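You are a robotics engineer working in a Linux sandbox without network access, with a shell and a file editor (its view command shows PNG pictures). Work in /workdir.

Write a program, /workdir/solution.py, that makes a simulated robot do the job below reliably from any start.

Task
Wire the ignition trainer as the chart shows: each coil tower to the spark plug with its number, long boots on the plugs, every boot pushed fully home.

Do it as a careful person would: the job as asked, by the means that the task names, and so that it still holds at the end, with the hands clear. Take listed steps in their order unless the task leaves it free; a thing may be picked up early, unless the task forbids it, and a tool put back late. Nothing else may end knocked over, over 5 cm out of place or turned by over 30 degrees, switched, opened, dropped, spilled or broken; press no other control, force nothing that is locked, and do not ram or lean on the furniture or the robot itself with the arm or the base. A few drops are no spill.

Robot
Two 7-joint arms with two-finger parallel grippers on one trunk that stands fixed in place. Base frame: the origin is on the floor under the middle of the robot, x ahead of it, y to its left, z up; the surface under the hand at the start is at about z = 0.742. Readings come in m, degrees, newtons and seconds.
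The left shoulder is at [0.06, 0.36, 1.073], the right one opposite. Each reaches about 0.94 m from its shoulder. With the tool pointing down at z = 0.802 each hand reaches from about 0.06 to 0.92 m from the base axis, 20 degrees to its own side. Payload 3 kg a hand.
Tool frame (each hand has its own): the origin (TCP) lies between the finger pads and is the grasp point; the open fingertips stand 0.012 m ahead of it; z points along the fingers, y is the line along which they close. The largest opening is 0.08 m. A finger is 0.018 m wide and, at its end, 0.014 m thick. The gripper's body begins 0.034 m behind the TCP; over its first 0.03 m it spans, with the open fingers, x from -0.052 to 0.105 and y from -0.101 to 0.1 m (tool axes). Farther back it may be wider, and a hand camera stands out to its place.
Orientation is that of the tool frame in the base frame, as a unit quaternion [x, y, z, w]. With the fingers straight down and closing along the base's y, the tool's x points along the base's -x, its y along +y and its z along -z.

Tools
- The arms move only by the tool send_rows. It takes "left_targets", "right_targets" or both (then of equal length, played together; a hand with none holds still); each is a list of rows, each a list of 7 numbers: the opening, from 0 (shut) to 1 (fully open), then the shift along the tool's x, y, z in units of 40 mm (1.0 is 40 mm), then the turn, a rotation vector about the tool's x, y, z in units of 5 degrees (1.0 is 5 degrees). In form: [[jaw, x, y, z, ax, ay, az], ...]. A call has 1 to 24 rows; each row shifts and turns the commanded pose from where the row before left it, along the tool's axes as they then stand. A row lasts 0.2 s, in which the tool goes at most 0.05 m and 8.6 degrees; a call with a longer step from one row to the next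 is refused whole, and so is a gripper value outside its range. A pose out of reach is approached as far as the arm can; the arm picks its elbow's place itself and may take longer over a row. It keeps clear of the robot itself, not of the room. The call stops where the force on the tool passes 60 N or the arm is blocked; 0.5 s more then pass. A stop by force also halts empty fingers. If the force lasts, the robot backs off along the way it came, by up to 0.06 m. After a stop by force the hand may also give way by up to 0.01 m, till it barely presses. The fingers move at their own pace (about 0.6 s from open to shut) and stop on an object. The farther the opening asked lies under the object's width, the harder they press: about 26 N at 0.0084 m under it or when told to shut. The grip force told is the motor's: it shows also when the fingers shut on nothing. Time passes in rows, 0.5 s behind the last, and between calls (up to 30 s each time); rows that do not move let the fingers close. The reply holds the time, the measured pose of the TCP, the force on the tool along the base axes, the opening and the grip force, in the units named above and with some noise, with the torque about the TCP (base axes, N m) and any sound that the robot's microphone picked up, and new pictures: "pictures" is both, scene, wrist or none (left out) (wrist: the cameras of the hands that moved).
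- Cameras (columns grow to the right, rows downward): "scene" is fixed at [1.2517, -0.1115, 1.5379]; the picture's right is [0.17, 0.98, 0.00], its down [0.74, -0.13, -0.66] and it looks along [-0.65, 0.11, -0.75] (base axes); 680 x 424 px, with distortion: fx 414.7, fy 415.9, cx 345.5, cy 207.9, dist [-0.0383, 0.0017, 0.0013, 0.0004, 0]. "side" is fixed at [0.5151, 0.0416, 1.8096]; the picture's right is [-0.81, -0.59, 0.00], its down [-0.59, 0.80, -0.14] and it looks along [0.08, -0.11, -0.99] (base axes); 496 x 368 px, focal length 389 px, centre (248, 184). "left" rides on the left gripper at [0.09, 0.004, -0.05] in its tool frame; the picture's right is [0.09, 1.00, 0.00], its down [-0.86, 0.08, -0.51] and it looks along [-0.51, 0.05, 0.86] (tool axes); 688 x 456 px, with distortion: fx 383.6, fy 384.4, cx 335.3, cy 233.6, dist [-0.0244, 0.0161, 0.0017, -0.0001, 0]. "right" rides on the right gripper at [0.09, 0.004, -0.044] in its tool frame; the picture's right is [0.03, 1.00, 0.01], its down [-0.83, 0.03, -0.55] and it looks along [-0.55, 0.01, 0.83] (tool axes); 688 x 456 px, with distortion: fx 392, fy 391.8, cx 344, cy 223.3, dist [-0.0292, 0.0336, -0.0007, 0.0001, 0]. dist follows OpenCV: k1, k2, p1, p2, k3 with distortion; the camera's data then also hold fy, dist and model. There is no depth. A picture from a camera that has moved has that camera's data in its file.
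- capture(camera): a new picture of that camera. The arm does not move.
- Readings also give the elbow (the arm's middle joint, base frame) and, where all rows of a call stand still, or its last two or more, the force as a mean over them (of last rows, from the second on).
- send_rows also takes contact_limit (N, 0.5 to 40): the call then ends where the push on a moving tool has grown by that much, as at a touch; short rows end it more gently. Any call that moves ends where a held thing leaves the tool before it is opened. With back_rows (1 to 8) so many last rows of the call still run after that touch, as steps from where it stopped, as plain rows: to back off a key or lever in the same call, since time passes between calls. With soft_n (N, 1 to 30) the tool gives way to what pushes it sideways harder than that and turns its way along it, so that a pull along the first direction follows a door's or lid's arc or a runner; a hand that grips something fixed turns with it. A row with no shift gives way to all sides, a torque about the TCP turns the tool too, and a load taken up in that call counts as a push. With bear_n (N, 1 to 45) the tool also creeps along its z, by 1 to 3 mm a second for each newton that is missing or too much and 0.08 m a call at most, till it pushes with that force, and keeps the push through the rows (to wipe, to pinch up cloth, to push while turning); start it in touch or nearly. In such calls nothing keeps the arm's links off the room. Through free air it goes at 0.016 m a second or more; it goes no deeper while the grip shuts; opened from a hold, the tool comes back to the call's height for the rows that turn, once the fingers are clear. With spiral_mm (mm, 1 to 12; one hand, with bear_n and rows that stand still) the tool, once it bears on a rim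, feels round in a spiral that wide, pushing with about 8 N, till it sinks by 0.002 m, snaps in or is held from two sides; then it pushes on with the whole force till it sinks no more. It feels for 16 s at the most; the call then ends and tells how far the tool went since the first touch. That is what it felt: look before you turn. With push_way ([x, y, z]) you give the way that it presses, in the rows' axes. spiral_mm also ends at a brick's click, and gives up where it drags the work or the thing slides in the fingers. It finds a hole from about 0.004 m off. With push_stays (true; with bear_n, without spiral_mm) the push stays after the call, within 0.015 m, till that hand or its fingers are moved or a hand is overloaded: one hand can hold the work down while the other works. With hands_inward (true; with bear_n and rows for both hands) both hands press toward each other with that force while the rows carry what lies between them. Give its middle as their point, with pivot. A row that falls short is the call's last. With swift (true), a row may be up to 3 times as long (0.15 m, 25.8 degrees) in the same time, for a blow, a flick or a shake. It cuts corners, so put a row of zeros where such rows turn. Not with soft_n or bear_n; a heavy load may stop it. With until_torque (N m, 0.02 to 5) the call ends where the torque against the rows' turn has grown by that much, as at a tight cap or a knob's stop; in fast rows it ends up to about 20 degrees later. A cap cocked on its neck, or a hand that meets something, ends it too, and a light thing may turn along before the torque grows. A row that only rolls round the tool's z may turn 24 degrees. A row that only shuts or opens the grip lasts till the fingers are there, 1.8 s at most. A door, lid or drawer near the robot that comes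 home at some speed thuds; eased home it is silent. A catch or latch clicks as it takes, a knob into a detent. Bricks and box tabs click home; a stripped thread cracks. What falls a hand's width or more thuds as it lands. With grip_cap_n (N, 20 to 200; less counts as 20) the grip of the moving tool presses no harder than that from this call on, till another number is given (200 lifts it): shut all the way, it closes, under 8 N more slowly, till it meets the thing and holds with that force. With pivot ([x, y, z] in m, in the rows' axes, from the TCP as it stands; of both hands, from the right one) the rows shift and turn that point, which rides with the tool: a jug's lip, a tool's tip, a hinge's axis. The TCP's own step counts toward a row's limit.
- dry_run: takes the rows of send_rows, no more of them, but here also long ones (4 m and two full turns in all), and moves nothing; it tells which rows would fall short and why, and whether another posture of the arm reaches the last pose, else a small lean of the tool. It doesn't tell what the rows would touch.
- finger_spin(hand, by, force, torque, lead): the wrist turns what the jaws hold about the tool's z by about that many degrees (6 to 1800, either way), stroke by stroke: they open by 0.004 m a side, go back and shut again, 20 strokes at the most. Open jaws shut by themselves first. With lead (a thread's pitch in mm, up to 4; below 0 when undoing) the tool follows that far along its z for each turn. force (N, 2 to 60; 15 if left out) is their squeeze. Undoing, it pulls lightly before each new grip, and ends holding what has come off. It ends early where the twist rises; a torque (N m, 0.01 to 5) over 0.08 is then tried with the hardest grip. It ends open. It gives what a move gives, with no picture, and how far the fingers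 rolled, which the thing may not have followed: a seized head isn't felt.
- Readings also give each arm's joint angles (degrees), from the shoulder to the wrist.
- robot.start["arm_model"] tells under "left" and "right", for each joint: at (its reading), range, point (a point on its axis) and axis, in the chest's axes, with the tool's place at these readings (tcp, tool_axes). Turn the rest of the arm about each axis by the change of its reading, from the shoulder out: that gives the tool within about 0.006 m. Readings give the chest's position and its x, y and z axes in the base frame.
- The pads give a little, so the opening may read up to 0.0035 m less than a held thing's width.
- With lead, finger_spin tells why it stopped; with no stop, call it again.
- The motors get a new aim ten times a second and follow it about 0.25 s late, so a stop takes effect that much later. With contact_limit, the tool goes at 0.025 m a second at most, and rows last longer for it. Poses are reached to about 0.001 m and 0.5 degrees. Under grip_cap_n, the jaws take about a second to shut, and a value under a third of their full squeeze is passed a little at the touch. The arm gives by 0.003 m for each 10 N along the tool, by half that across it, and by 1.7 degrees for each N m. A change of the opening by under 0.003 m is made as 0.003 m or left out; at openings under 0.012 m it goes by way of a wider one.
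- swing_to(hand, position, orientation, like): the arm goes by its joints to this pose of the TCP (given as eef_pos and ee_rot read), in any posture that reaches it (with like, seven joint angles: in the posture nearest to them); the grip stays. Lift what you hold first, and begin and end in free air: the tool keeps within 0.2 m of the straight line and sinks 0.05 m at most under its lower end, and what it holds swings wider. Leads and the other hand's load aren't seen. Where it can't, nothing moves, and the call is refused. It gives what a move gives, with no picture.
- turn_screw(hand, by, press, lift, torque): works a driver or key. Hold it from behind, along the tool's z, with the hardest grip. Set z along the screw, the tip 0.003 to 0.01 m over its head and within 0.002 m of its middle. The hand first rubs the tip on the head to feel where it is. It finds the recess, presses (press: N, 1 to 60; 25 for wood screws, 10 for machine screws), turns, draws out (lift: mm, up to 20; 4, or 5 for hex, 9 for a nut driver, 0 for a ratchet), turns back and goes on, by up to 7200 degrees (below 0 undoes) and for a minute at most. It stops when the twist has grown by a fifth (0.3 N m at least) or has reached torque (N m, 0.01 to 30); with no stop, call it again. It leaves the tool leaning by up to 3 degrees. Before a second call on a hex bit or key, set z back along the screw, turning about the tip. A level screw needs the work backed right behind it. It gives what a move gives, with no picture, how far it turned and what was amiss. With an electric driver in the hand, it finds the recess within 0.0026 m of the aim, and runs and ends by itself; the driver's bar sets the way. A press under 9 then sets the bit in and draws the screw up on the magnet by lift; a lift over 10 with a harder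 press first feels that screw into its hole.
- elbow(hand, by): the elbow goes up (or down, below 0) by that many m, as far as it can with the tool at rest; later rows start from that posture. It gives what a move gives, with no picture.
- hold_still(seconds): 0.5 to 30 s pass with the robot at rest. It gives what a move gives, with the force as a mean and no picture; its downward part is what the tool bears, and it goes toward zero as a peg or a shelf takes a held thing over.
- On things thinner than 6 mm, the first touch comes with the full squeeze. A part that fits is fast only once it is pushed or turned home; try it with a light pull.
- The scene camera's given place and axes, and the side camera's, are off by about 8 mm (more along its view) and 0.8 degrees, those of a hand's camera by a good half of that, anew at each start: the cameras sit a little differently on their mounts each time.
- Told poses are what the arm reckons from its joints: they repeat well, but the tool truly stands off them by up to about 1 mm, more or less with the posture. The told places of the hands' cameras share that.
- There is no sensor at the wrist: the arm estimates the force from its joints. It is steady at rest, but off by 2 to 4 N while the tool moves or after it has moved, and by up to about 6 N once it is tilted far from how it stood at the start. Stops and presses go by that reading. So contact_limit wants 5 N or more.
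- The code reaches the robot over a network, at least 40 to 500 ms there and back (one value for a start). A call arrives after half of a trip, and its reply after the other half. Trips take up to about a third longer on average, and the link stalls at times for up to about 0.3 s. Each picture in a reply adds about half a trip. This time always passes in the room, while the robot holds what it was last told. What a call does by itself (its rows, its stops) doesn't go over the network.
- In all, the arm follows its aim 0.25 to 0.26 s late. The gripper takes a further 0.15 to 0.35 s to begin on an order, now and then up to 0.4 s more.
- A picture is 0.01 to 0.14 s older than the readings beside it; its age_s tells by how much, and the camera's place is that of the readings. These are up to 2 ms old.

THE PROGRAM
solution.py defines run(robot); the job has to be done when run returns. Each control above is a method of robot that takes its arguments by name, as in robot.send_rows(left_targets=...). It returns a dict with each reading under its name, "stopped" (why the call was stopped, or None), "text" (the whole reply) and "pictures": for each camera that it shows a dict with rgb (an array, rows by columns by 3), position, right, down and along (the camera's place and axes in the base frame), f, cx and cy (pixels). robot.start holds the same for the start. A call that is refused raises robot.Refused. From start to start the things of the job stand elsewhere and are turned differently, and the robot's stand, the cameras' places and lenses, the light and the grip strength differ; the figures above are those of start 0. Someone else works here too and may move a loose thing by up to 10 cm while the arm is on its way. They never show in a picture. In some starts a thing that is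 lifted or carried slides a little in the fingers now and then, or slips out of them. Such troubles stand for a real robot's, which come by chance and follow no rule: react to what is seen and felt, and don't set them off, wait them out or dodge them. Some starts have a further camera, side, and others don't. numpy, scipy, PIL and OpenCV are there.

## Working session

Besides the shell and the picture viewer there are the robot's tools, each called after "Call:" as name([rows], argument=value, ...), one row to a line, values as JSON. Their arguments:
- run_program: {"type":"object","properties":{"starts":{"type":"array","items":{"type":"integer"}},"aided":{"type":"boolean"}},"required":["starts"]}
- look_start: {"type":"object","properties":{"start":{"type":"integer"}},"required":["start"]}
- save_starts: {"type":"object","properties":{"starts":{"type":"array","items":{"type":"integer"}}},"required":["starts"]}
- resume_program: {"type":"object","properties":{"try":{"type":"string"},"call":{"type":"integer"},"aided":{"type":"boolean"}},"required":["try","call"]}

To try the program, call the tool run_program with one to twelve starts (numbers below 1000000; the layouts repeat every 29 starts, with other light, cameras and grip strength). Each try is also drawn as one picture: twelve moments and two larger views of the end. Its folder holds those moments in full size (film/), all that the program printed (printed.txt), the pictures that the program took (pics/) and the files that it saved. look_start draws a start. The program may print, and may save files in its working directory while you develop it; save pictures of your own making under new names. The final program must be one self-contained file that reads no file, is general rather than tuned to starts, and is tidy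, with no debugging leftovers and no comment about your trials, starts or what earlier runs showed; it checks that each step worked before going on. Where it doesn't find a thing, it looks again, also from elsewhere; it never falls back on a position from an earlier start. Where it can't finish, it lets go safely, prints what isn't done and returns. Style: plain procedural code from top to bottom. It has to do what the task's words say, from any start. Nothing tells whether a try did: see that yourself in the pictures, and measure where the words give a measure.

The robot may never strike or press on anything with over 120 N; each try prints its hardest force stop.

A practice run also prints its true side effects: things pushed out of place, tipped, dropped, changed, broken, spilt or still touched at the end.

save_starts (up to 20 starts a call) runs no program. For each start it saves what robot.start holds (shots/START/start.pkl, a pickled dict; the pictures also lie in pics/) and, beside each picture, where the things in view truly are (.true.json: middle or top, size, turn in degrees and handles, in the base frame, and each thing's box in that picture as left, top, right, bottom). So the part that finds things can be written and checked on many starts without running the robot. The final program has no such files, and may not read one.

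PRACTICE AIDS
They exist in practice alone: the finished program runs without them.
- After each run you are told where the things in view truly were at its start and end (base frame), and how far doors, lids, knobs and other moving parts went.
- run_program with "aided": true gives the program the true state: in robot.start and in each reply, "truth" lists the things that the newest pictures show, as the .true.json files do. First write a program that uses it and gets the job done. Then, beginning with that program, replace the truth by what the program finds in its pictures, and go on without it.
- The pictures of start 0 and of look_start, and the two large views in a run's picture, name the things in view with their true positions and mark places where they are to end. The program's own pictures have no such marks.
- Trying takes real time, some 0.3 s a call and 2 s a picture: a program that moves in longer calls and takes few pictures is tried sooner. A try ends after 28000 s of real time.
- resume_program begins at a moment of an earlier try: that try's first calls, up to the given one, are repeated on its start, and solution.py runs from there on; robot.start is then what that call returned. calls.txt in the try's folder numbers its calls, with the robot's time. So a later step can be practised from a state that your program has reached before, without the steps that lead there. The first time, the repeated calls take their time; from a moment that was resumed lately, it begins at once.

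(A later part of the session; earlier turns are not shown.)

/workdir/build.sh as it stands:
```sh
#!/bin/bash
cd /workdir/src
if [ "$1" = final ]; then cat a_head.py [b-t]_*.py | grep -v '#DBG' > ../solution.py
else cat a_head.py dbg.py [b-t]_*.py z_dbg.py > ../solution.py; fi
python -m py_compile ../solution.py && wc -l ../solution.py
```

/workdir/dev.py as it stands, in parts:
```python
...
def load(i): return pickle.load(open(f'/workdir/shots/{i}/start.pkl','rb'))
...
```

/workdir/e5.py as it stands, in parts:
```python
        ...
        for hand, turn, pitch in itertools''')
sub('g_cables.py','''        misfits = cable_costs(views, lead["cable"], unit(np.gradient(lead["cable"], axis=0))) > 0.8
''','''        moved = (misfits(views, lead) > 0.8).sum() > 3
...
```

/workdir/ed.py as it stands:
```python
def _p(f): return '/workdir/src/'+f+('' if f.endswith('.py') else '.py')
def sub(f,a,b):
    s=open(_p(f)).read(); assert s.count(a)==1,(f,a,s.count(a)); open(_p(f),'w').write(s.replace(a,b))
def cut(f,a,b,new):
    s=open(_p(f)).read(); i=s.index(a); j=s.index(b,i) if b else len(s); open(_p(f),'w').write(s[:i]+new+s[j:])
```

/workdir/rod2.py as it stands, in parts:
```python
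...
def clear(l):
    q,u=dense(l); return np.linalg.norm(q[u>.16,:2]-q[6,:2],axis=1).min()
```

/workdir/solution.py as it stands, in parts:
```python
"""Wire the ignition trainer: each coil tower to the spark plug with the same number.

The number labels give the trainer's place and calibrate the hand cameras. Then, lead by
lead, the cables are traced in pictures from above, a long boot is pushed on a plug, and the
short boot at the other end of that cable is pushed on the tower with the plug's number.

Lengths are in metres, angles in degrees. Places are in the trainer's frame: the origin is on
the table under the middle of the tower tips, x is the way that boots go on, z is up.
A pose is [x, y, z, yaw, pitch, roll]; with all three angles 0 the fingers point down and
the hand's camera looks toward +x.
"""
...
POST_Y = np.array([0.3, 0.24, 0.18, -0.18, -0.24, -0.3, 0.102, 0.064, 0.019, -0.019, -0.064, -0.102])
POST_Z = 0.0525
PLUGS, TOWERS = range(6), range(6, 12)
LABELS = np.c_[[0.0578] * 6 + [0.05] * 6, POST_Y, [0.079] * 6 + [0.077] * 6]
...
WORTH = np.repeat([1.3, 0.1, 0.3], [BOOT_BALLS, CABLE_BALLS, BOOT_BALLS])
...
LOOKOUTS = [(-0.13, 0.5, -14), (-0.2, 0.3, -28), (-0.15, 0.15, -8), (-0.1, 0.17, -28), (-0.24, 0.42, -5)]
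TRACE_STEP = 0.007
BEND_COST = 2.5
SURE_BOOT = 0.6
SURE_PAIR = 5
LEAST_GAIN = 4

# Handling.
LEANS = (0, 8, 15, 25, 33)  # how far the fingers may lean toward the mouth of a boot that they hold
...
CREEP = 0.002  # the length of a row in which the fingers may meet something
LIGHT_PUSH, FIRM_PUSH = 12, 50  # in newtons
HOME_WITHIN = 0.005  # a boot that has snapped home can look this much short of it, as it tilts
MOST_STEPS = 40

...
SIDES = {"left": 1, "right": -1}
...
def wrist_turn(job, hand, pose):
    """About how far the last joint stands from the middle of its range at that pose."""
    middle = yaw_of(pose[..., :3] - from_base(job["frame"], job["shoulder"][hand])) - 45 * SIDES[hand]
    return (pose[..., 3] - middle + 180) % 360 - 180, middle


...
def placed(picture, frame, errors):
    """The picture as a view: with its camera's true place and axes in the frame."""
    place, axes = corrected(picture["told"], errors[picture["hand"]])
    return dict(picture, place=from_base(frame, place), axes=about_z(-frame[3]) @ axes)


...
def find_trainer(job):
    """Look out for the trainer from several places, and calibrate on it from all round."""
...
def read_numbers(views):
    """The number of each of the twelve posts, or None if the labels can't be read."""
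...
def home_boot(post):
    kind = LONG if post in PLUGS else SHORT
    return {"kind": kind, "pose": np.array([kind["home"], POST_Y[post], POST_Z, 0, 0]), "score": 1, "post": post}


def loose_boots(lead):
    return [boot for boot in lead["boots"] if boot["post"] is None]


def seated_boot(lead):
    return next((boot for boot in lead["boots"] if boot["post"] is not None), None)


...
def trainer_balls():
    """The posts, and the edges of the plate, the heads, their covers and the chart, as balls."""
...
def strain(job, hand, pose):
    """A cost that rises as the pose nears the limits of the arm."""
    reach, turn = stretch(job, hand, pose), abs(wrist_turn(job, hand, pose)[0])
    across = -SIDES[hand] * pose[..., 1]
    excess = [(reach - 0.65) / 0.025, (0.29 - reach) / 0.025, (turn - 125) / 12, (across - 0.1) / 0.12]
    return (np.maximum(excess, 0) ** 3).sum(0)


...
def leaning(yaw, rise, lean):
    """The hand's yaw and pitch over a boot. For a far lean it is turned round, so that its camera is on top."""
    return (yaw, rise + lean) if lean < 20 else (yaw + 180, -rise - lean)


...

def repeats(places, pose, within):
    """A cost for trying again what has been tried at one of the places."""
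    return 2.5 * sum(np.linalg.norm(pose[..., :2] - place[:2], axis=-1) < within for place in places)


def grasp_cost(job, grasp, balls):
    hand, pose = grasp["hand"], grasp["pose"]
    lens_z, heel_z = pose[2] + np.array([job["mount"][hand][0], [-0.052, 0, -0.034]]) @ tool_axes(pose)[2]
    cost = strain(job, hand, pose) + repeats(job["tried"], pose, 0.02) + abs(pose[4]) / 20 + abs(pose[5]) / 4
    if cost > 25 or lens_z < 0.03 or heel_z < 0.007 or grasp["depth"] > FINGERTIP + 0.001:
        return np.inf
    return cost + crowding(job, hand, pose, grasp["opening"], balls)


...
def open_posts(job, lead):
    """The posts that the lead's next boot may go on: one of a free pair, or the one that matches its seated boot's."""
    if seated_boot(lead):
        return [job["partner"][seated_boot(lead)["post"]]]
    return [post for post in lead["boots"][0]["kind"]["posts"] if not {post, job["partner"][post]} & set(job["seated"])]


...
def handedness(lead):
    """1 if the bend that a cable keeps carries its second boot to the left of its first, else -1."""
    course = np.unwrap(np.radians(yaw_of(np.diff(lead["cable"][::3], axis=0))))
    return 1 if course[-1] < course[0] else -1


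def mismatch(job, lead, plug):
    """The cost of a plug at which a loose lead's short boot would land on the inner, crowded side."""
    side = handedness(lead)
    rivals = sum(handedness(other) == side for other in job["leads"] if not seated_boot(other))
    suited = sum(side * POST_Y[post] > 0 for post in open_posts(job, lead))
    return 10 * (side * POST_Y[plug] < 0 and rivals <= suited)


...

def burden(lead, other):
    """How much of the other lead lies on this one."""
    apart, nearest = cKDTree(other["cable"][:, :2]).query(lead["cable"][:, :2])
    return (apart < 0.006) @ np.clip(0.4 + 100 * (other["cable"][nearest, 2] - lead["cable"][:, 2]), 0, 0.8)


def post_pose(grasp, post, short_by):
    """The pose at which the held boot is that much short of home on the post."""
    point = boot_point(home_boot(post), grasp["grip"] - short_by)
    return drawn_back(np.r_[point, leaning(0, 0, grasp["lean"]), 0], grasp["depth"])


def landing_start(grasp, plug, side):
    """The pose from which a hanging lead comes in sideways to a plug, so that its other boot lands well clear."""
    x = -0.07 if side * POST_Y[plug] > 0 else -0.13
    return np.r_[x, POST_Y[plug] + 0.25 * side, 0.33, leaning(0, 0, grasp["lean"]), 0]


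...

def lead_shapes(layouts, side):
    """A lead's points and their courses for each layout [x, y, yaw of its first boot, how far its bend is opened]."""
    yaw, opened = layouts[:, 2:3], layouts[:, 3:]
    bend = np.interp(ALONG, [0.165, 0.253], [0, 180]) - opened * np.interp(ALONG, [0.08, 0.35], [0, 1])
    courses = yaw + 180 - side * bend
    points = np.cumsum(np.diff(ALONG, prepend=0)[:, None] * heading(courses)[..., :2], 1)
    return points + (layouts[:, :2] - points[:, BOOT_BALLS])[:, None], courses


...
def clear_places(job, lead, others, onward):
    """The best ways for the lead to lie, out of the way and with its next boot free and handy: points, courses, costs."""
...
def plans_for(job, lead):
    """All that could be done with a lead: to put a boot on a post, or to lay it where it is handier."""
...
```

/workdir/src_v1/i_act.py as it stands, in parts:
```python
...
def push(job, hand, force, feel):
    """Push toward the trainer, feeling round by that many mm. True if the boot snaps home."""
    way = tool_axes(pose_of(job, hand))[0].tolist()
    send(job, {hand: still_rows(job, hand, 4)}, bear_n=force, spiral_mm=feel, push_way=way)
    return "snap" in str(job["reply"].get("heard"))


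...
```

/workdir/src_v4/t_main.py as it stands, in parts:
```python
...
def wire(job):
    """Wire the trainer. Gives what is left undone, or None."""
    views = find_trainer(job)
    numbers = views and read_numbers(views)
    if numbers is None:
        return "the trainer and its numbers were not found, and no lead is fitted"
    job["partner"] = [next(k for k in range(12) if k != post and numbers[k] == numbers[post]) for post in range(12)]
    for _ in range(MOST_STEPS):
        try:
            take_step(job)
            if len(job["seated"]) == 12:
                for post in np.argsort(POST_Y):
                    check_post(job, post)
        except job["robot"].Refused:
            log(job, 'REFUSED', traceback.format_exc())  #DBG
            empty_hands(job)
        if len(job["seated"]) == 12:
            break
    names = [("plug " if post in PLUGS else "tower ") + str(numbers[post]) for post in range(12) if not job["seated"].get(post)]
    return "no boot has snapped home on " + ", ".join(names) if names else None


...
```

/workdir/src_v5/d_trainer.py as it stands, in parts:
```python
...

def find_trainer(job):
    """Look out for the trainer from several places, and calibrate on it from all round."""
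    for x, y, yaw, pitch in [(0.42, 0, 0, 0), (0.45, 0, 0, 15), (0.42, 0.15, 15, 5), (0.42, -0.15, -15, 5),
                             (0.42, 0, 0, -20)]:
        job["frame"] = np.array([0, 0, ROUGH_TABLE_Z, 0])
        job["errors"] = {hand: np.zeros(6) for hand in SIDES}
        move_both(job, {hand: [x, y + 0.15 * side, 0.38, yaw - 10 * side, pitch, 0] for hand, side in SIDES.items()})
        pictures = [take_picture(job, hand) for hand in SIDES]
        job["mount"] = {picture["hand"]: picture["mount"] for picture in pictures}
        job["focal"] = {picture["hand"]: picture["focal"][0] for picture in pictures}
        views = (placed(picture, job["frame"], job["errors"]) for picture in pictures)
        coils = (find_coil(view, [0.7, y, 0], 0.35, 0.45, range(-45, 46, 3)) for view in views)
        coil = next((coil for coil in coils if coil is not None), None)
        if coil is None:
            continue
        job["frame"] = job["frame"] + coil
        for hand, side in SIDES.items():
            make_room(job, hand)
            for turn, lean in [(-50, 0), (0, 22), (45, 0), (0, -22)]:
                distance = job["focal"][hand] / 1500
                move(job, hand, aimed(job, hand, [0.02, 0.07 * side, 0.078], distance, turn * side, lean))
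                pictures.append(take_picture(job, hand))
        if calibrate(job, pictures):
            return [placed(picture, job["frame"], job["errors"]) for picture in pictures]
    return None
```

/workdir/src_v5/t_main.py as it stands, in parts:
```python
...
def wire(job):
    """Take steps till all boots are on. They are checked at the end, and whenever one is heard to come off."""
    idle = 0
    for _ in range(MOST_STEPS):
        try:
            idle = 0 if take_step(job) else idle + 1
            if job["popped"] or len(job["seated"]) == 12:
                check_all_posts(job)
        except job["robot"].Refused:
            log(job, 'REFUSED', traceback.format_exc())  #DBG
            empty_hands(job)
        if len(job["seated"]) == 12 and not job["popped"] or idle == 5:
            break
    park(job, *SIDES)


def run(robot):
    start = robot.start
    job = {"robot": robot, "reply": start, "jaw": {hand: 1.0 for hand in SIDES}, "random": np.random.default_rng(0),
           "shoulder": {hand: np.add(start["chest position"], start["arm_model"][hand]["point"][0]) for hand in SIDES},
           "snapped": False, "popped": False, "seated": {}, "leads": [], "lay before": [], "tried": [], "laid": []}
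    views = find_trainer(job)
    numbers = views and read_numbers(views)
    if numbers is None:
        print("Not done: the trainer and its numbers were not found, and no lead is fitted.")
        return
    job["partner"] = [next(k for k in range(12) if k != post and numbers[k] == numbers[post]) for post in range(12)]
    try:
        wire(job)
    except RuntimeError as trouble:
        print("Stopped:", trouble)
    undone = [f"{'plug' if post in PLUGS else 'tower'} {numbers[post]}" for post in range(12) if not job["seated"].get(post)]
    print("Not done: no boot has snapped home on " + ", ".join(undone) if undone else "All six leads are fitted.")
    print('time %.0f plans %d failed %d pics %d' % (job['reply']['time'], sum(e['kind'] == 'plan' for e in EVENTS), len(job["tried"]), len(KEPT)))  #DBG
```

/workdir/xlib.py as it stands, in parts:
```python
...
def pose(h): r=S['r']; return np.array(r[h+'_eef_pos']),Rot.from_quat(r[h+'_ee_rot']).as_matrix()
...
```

```bash
cd /workdir && python - <<'P'
from ed import *
cut('h_plan','def repeats','def grasp_cost','''def repeats(earlier, pose, within):
    """A cost for trying again near one of the earlier poses, the more so with the hand turned the same way."""
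    return sum((np.linalg.norm(pose[..., :2] - old[:2], axis=-1) < within)
               * (4 + 2 * np.cos(np.radians(pose[..., 3] - old[3]))) for old in earlier)


''')
sub('a_head','MOST_STEPS = 40','MOST_STEPS = 60')
P
./build.sh final; awk 'length>120 {print FILENAME":"FNR": "length" "$0}' solution.py; python -m pyflakes solution.py 2>&1 | head
```

```text
1354 ../solution.py
solution.py:592: 122     """The likely courses of the cable from a boot on, of count points, best first, with costs. They shun taken points."""
solution.py:808: 122     """The grasps on a lead's loose boots and its cable, best first: each with the ball it holds and its twist to that."""
solution.py:857: 121     """The lead, running from the boot that goes on first. That is the long one, unless it is caught on its own cable."""
solution.py:885: 121     """How badly a lead that is wired to the plug, landing to that side, would cover or shut in a loose lead's points."""
solution.py:922: 124             costs[hand, lean, post] += 0.5 * strain(job, hand, landing_start(grasp, post, side)) + mismatch(job, lead, post)
solution.py:955: 122     """The best ways for the lead to lie, out of the way and with its next boot free and handy: points, courses, costs."""
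solution.py:1066: 123     plans = [plan for lead in job["leads"] if loose_boots(lead) and open_posts(job, lead) for plan in plans_for(job, lead)]
solution.py:1125: 126         upright = np.r_[np.clip(here[0], -0.18, -0.12), here[1], 0.3, wrist_turn(job, hand, here)[1] + 45 * SIDES[hand], 0, 0]
solution.py:1170: 121     """Pull through the poses, and on again after each stop, no harder than a firm push. True if the hand got through."""
solution.py:1295: 126     """See how the leads lie; put one boot on its post, or lay one lead where it is handier. False if neither can be tried."""
solution.py:1353: 125     undone = [f"{'plug' if post in PLUGS else 'tower'} {numbers[post]}" for post in range(12) if not job["seated"].get(post)]
python3.13: No module named pyflakes
```

```bash
cd /workdir && python - <<'P'
from ed import *
cut('a_head','"""Wire the','Lengths are in','''"""Wire the ignition trainer: each coil tower to the spark plug with the same number.

The number labels give the trainer's place and calibrate the hand cameras. Then, lead by
lead, the cables are traced in pictures from above, a long boot is pushed on a plug till it
snaps, and the short boot at the other end of that cable goes on the tower with the plug's
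number. A lead that lies under the posts is raked out first; one that lies badly or in the
way is laid elsewhere. At the end every boot is looked at closely, and pressed if need be.

''')
sub('a_head','Lengths are in metres, angles in degrees. Places are in the trainer\'s frame: the origin is on\nthe table under the middle of the tower tips, x is the way that boots go on, z is up.\nA pose is [x, y, z, yaw, pitch, roll]; with all three angles 0 the fingers point down and\nthe hand\'s camera looks toward +x.',
 'Units are metres, degrees and newtons. Places are in the trainer\'s frame: the origin is on\nthe table under the middle of the tower tips, x is the way that boots go on, z is up.\nA pose is [x, y, z, yaw, pitch, roll]; with all three angles 0 the fingers point down and\nthe hand\'s camera looks toward +x.')
sub('a_head','LIGHT_PUSH, FIRM_PUSH = 12, 50  # in newtons','LIGHT_PUSH, FIRM_PUSH = 12, 50')
sub('a_head','''TRACE_STEP = 0.007
BEND_COST = 2.5
SURE_BOOT = 0.6
SURE_PAIR = 5
LEAST_GAIN = 4
''','''TRACE_STEP = 0.007
BEND_COST = 2.5
SURE_BOOT = 0.6  # the score from which a boot is beyond doubt
SURE_PAIR = 5  # by how much a pairing of boots has to beat all others before a lead's second end is fitted
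LEAST_GAIN = 4  # by how much two boots' scores have to outweigh the cost of the cable between them
''')
sub('g_cables','"""The likely courses of the cable from a boot on, of count points, best first, with costs. They shun taken points."""','"""The likely courses of count points from a boot on, best first, and their costs. They shun the taken points."""')
sub('h_plan','''"""The grasps on a lead's loose boots and its cable, best first: each with the ball it holds and its twist to that."""''','''"""The grasps on a lead's loose boots and cable, best first: each with the ball it holds and its twist to it."""''')
sub('h_plan','"""The lead, running from the boot that goes on first. That is the long one, unless it is caught on its own cable."""','"""The lead, running from the boot that goes on first: the long one, unless that is caught on its own cable."""')
cut('h_plan','def mismatch','def burden','''def mismatch(job, lead, post):
    """The cost of a first post at which a loose lead's other boot would land on the inner, crowded side."""
    side = handedness(lead)
    rivals = sum(handedness(other) == side for other in job["leads"] if not seated_boot(other))
    suited = sum(side * POST_Y[free] > 0 for free in open_posts(job, lead))
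    return 10 * (side * POST_Y[post] < 0 and rivals <= suited)


def covering(job, points, post, side):
    """How badly a lead that is wired to the post, landing to that side, would cover a loose lead's points."""
    x, y = points[..., 0], points[..., 1]
    ends = POST_Y[[post, job["partner"][post]]]
    in_loop = abs(y - ends.mean()) < np.ptp(ends) / 2 + np.where(x > -0.15, 0.08, 0.02)
    in_landing = abs(y - POST_Y[post] - 0.13 * side) < 0.14
    return np.maximum(np.clip(10 * x + 2.4, 0, 2) * in_loop, np.clip(2.5 * x + 0.6, 0, 0.25) * in_landing) @ WORTH


def exposure(job, points, posts):
    """How badly a loose lead's points would be covered by wiring the worst of these posts."""
    return np.max([covering(job, points, post, np.sign(POST_Y[post])) for post in posts], 0)


''')
cut('h_plan','def landing_start','def lead_shapes','''def landing_start(grasp, post, side):
    """The pose from which a hanging lead comes in sideways to its first post, so that its other boot lands clear."""
    x = -0.07 if side * POST_Y[post] > 0 else -0.13
    return np.r_[x, POST_Y[post] + 0.25 * side, 0.33, leaning(0, 0, grasp["lean"]), 0]


def onward_costs(job, lead):
    """The cost of bringing the lead's next boot to a post, for each hand, lean and post."""
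    costs, side = {}, handedness(lead)
    for hand, lean, post in itertools.product(SIDES, LEANS, open_posts(job, lead)):
        grasp = {"lean": lean, "grip": 0.028, "depth": 0.005}
        cost = strain(job, hand, post_pose(grasp, post, 0))
        if not seated_boot(lead):
            cost += 0.5 * strain(job, hand, landing_start(grasp, post, side)) + mismatch(job, lead, post)
        costs[hand, lean, post] = cost
    return costs


''')
sub('h_plan','"""The best ways for the lead to lie, out of the way and with its next boot free and handy: points, courses, costs."""','"""The best ways for the lead to lie, out of the way and with its next boot handy: points, courses, costs."""')
sub('h_plan','''    plans = [plan for lead in job["leads"] if loose_boots(lead) and open_posts(job, lead) for plan in plans_for(job, lead)]
''','''    unfinished = [lead for lead in job["leads"] if loose_boots(lead) and open_posts(job, lead)]
    plans = [plan for lead in unfinished for plan in plans_for(job, lead)]
''')
sub('i_act','''        upright = np.r_[np.clip(here[0], -0.18, -0.12), here[1], 0.3, wrist_turn(job, hand, here)[1] + 45 * SIDES[hand], 0, 0]
''','''        outward = wrist_turn(job, hand, here)[1] + 45 * SIDES[hand]
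        upright = np.r_[np.clip(here[0], -0.18, -0.12), here[1], 0.3, outward, 0, 0]
''')
sub('i_act','"""Pull through the poses, and on again after each stop, no harder than a firm push. True if the hand got through."""','"""Pull through the poses, and on after each stop, no harder than a firm push. True if the hand got through."""')
sub('t_main','"""See how the leads lie; put one boot on its post, or lay one lead where it is handier. False if neither can be tried."""','"""See how the leads lie; put one boot on its post, or move one lead. False if neither can be tried."""')
sub('t_main','''        except job["robot"].Refused:
''','''        except (job["robot"].Refused, ValueError) as trouble:
            print("A step is given up:", trouble)
''')
cut('t_main','def run(robot):',"    print('time %.0f",'''def run(robot):
    start = robot.start
    job = {
        "robot": robot,
        "reply": start,  # the newest readings
        "shoulder": {hand: np.add(start["chest position"], start["arm_model"][hand]["point"][0]) for hand in SIDES},
        "jaw": {hand: 1.0 for hand in SIDES},
        "random": np.random.default_rng(0),
        "snapped": False,  # whether a boot was heard to go home
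        "popped": False,  # whether a boot was heard to come off
        "seated": {},  # the posts that have a boot, and whether it has snapped home
        "leads": [],  # the leads as last seen, less any that was handled since
        "lay before": [],  # the short boots as they lay before a loose lead was last picked up
        "tried": [],  # the poses of rakes and of failed grasps
        "laid": [],  # the poses at which leads were laid down since a boot last went on
    }
    views = find_trainer(job)
    numbers = views and read_numbers(views)
    if numbers is None:
        print("Not done: the trainer and its numbers were not found, and no lead is fitted.")
        return
    job["partner"] = [next(k for k in POSTS if k != post and numbers[k] == numbers[post]) for post in POSTS]
    try:
        wire(job)
    except (robot.Refused, RuntimeError) as trouble:
        print("Stopped:", trouble)
    names = [f"{'plug' if post in PLUGS else 'tower'} {numbers[post]}" for post in POSTS]
    undone = [names[post] for post in POSTS if not job["seated"].get(post)]
    print("Not done: no boot has snapped home on " + ", ".join(undone) if undone else "All six leads are fitted.")
''')
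sub('a_head','PLUGS, TOWERS = range(6), range(6, 12)','POSTS, PLUGS, TOWERS = range(12), range(6), range(6, 12)')
import re
for f in ('d_trainer','t_main'):
    p='/workdir/src/'+f+'.py'; s=open(p).read(); s=s.replace('range(12)','POSTS').replace('== 12','== len(POSTS)'); open(p,'w').write(s)
P
./build.sh final; awk 'length>120 {print FILENAME":"FNR": "length" "$0}' solution.py; cat src/t_main.py | grep -v DBG | sed -n 1,50p
```

```text
1373 ../solution.py
# ---------------------------------------------------------------- the job

def take_step(job):
    """See how the leads lie; put one boot on its post, or move one lead. False if neither can be tried."""
    survey(job)
    for lead in job["leads"]:
        if seated_boot(lead) and lead["margin"] == 0:
            check_post(job, seated_boot(lead)["post"])
    plan = choose_plan(job)
    if plan is None:
        return False
    if not seated_boot(plan["lead"]):
        job["lay before"] = [lead["boots"][1] for lead in job["leads"]]
    job["leads"] = [lead for lead in job["leads"] if unclaimed(lead["boots"], [plan["lead"]])]
    worked = rake(job, plan) if "raking" in plan else carry_out(job, plan)
    rise(job, plan["hand"])
    if not worked:
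        job["tried"].append(plan["pose"])
    elif plan["post"] is not None:
        job["laid"] = []
        if not job["seated"][plan["post"]]:
            check_post(job, plan["post"])
    return True


def check_all_posts(job):
    job["popped"] = False
    for post in sorted(job["seated"], key=lambda each: POST_Y[each]):
        check_post(job, post)


def wire(job):
    """Take steps till all boots are on. They are checked at the end, and whenever one is heard to come off."""
    idle = 0
    for _ in range(MOST_STEPS):
        try:
            idle = 0 if take_step(job) else idle + 1
            if job["popped"] or len(job["seated"]) == len(POSTS):
                check_all_posts(job)
        except (job["robot"].Refused, ValueError) as trouble:
            print("A step is given up:", trouble)
            empty_hands(job)
        if len(job["seated"]) == len(POSTS) and not job["popped"] or idle == 5:
            break
    park(job, *SIDES)


def run(robot):
    start = robot.start
    job = {
```

```bash
cd /workdir && python - <<'P'
from ed import *
s=open('src/d_trainer.py').read(); i=s.index('def find_trainer'); ft=s[i:]; open('src/d_trainer.py','w').write(s[:i])
ft=ft.replace('"""Look out for the trainer from several places, and calibrate on it from all round."""','"""Look out for the trainer from several places and calibrate on it. Gives its posts\' numbers, or None."""')
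ft=ft.replace('''            return [placed(picture, job["frame"], job["errors"]) for picture in pictures]
''','''            numbers = read_numbers([placed(picture, job["frame"], job["errors"]) for picture in pictures])
            if numbers is not None:
                return numbers
''')
open('src/e_digits.py','a').write(ft)
sub('t_main','''    views = find_trainer(job)
    numbers = views and read_numbers(views)
''','''    numbers = find_trainer(job)
''')
P
./build.sh; cat > z6.py <<'P'
import pickle, numpy as np
from solution import *
K,E=pickle.load(open('runs/033_start95/kept.pkl','rb'))
e=[e for e in E if e['kind']=='plan'][2]; job=e['job']; lead=e['plan']['lead']
for post in range(12):
    for flip in (1,-1):
        c=lead['cable']*[1,flip,1]
        l=dict(lead,cable=c,boots=[home_boot(post),lead['boots'][1]])
        p=clear_places(job,l,trainer_balls(),onward_costs(job,l))
        print(post,handedness(l),len(p[0]),end=' | ')
P
python z6.py; echo; ./build.sh final; awk 'length>120 {print FILENAME":"FNR": "length" "$0}' solution.py; grep -n -E 'DBG|log\(|event\(|keep\(|note\(|pickle|open\(|truth' solution.py; python - <<'P'
import ast,builtins,re
src=open('/workdir/solution.py').read(); t=ast.parse(src)
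top=set()
for n in t.body:
    if isinstance(n,ast.FunctionDef): top.add(n.name)
    elif isinstance(n,ast.Assign):
        for x in n.targets:
            top|={y.id for y in ast.walk(x) if isinstance(y,ast.Name)}
    elif isinstance(n,(ast.Import,ast.ImportFrom)): top|={(a.asname or a.name) for a in n.names}
loads={n.id for n in ast.walk(t) if isinstance(n,ast.Name) and isinstance(n.ctx,ast.Load)}
print('unused top',top-loads)
for f in t.body:
    if isinstance(f,ast.FunctionDef):
        st={n.id for n in ast.walk(f) if isinstance(n,ast.Name) and isinstance(n.ctx,ast.Store)}|{a.arg for a in ast.walk(f) if isinstance(a,ast.arg)}|{g.name for g in ast.walk(f) if isinstance(g,(ast.FunctionDef,ast.ExceptHandler)) and g is not f}
        ld={n.id for n in ast.walk(f) if isinstance(n,ast.Name) and isinstance(n.ctx,ast.Load)}
        if ld-st-top-set(dir(builtins)): print('undefined',f.name,ld-st-top-set(dir(builtins)))
        if st-ld-{'_'}: print('unused',f.name,st-ld-{'_'})
        if st&top: print('shadow',f.name,st&top)
P
```

```text
1437 ../solution.py
0 1 228 | 0 -1 198 | 1 1 204 | 1 -1 195 | 2 1 196 | 2 -1 195 | 3 1 195 | 3 -1 196 | 4 1 195 | 4 -1 204 | 5 1 198 | 5 -1 228 | 6 1 170 | 6 -1 170 | 7 1 170 | 7 -1 170 | 8 1 170 | 8 -1 170 | 9 1 170 | 9 -1 170 | 10 1 170 | 10 -1 170 | 11 1 170 | 11 -1 170 | 
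1374 ../solution.py
unused top {'run'}
shadow heading {'rise'}
shadow find_boots {'rise'}
shadow leaning {'rise'}
shadow rakes_for {'rake'}
shadow way_for {'tug'}
```

```bash
cd /workdir && sed -i -E 's/\brise\(job/raise_hand(job/g; s/\brake\(job/rake_out(job/g; s/\btug\(job/tug_free(job/g' src/*.py && ./build.sh final && grep -n -E 'raise_hand|rake_out|tug_free' solution.py; awk 'length>120' solution.py; rm -rf src_v5; cp -r src src_v5; cp solution.py final_v5.py
```

```text
1374 ../solution.py
1124:def raise_hand(job, hand):
1162:def rake_out(job, plan):
1177:def tug_free(job, hand, poses):
1191:    lifted = tug_free(job, hand, up) if needs_tug(plan["lead"]) else move(job, hand, *up, contact_limit=15)
1216:        raise_hand(job, hand)
1272:        raise_hand(job, hand)
1314:    worked = rake_out(job, plan) if "raking" in plan else carry_out(job, plan)
1315:    raise_hand(job, plan["hand"])
```

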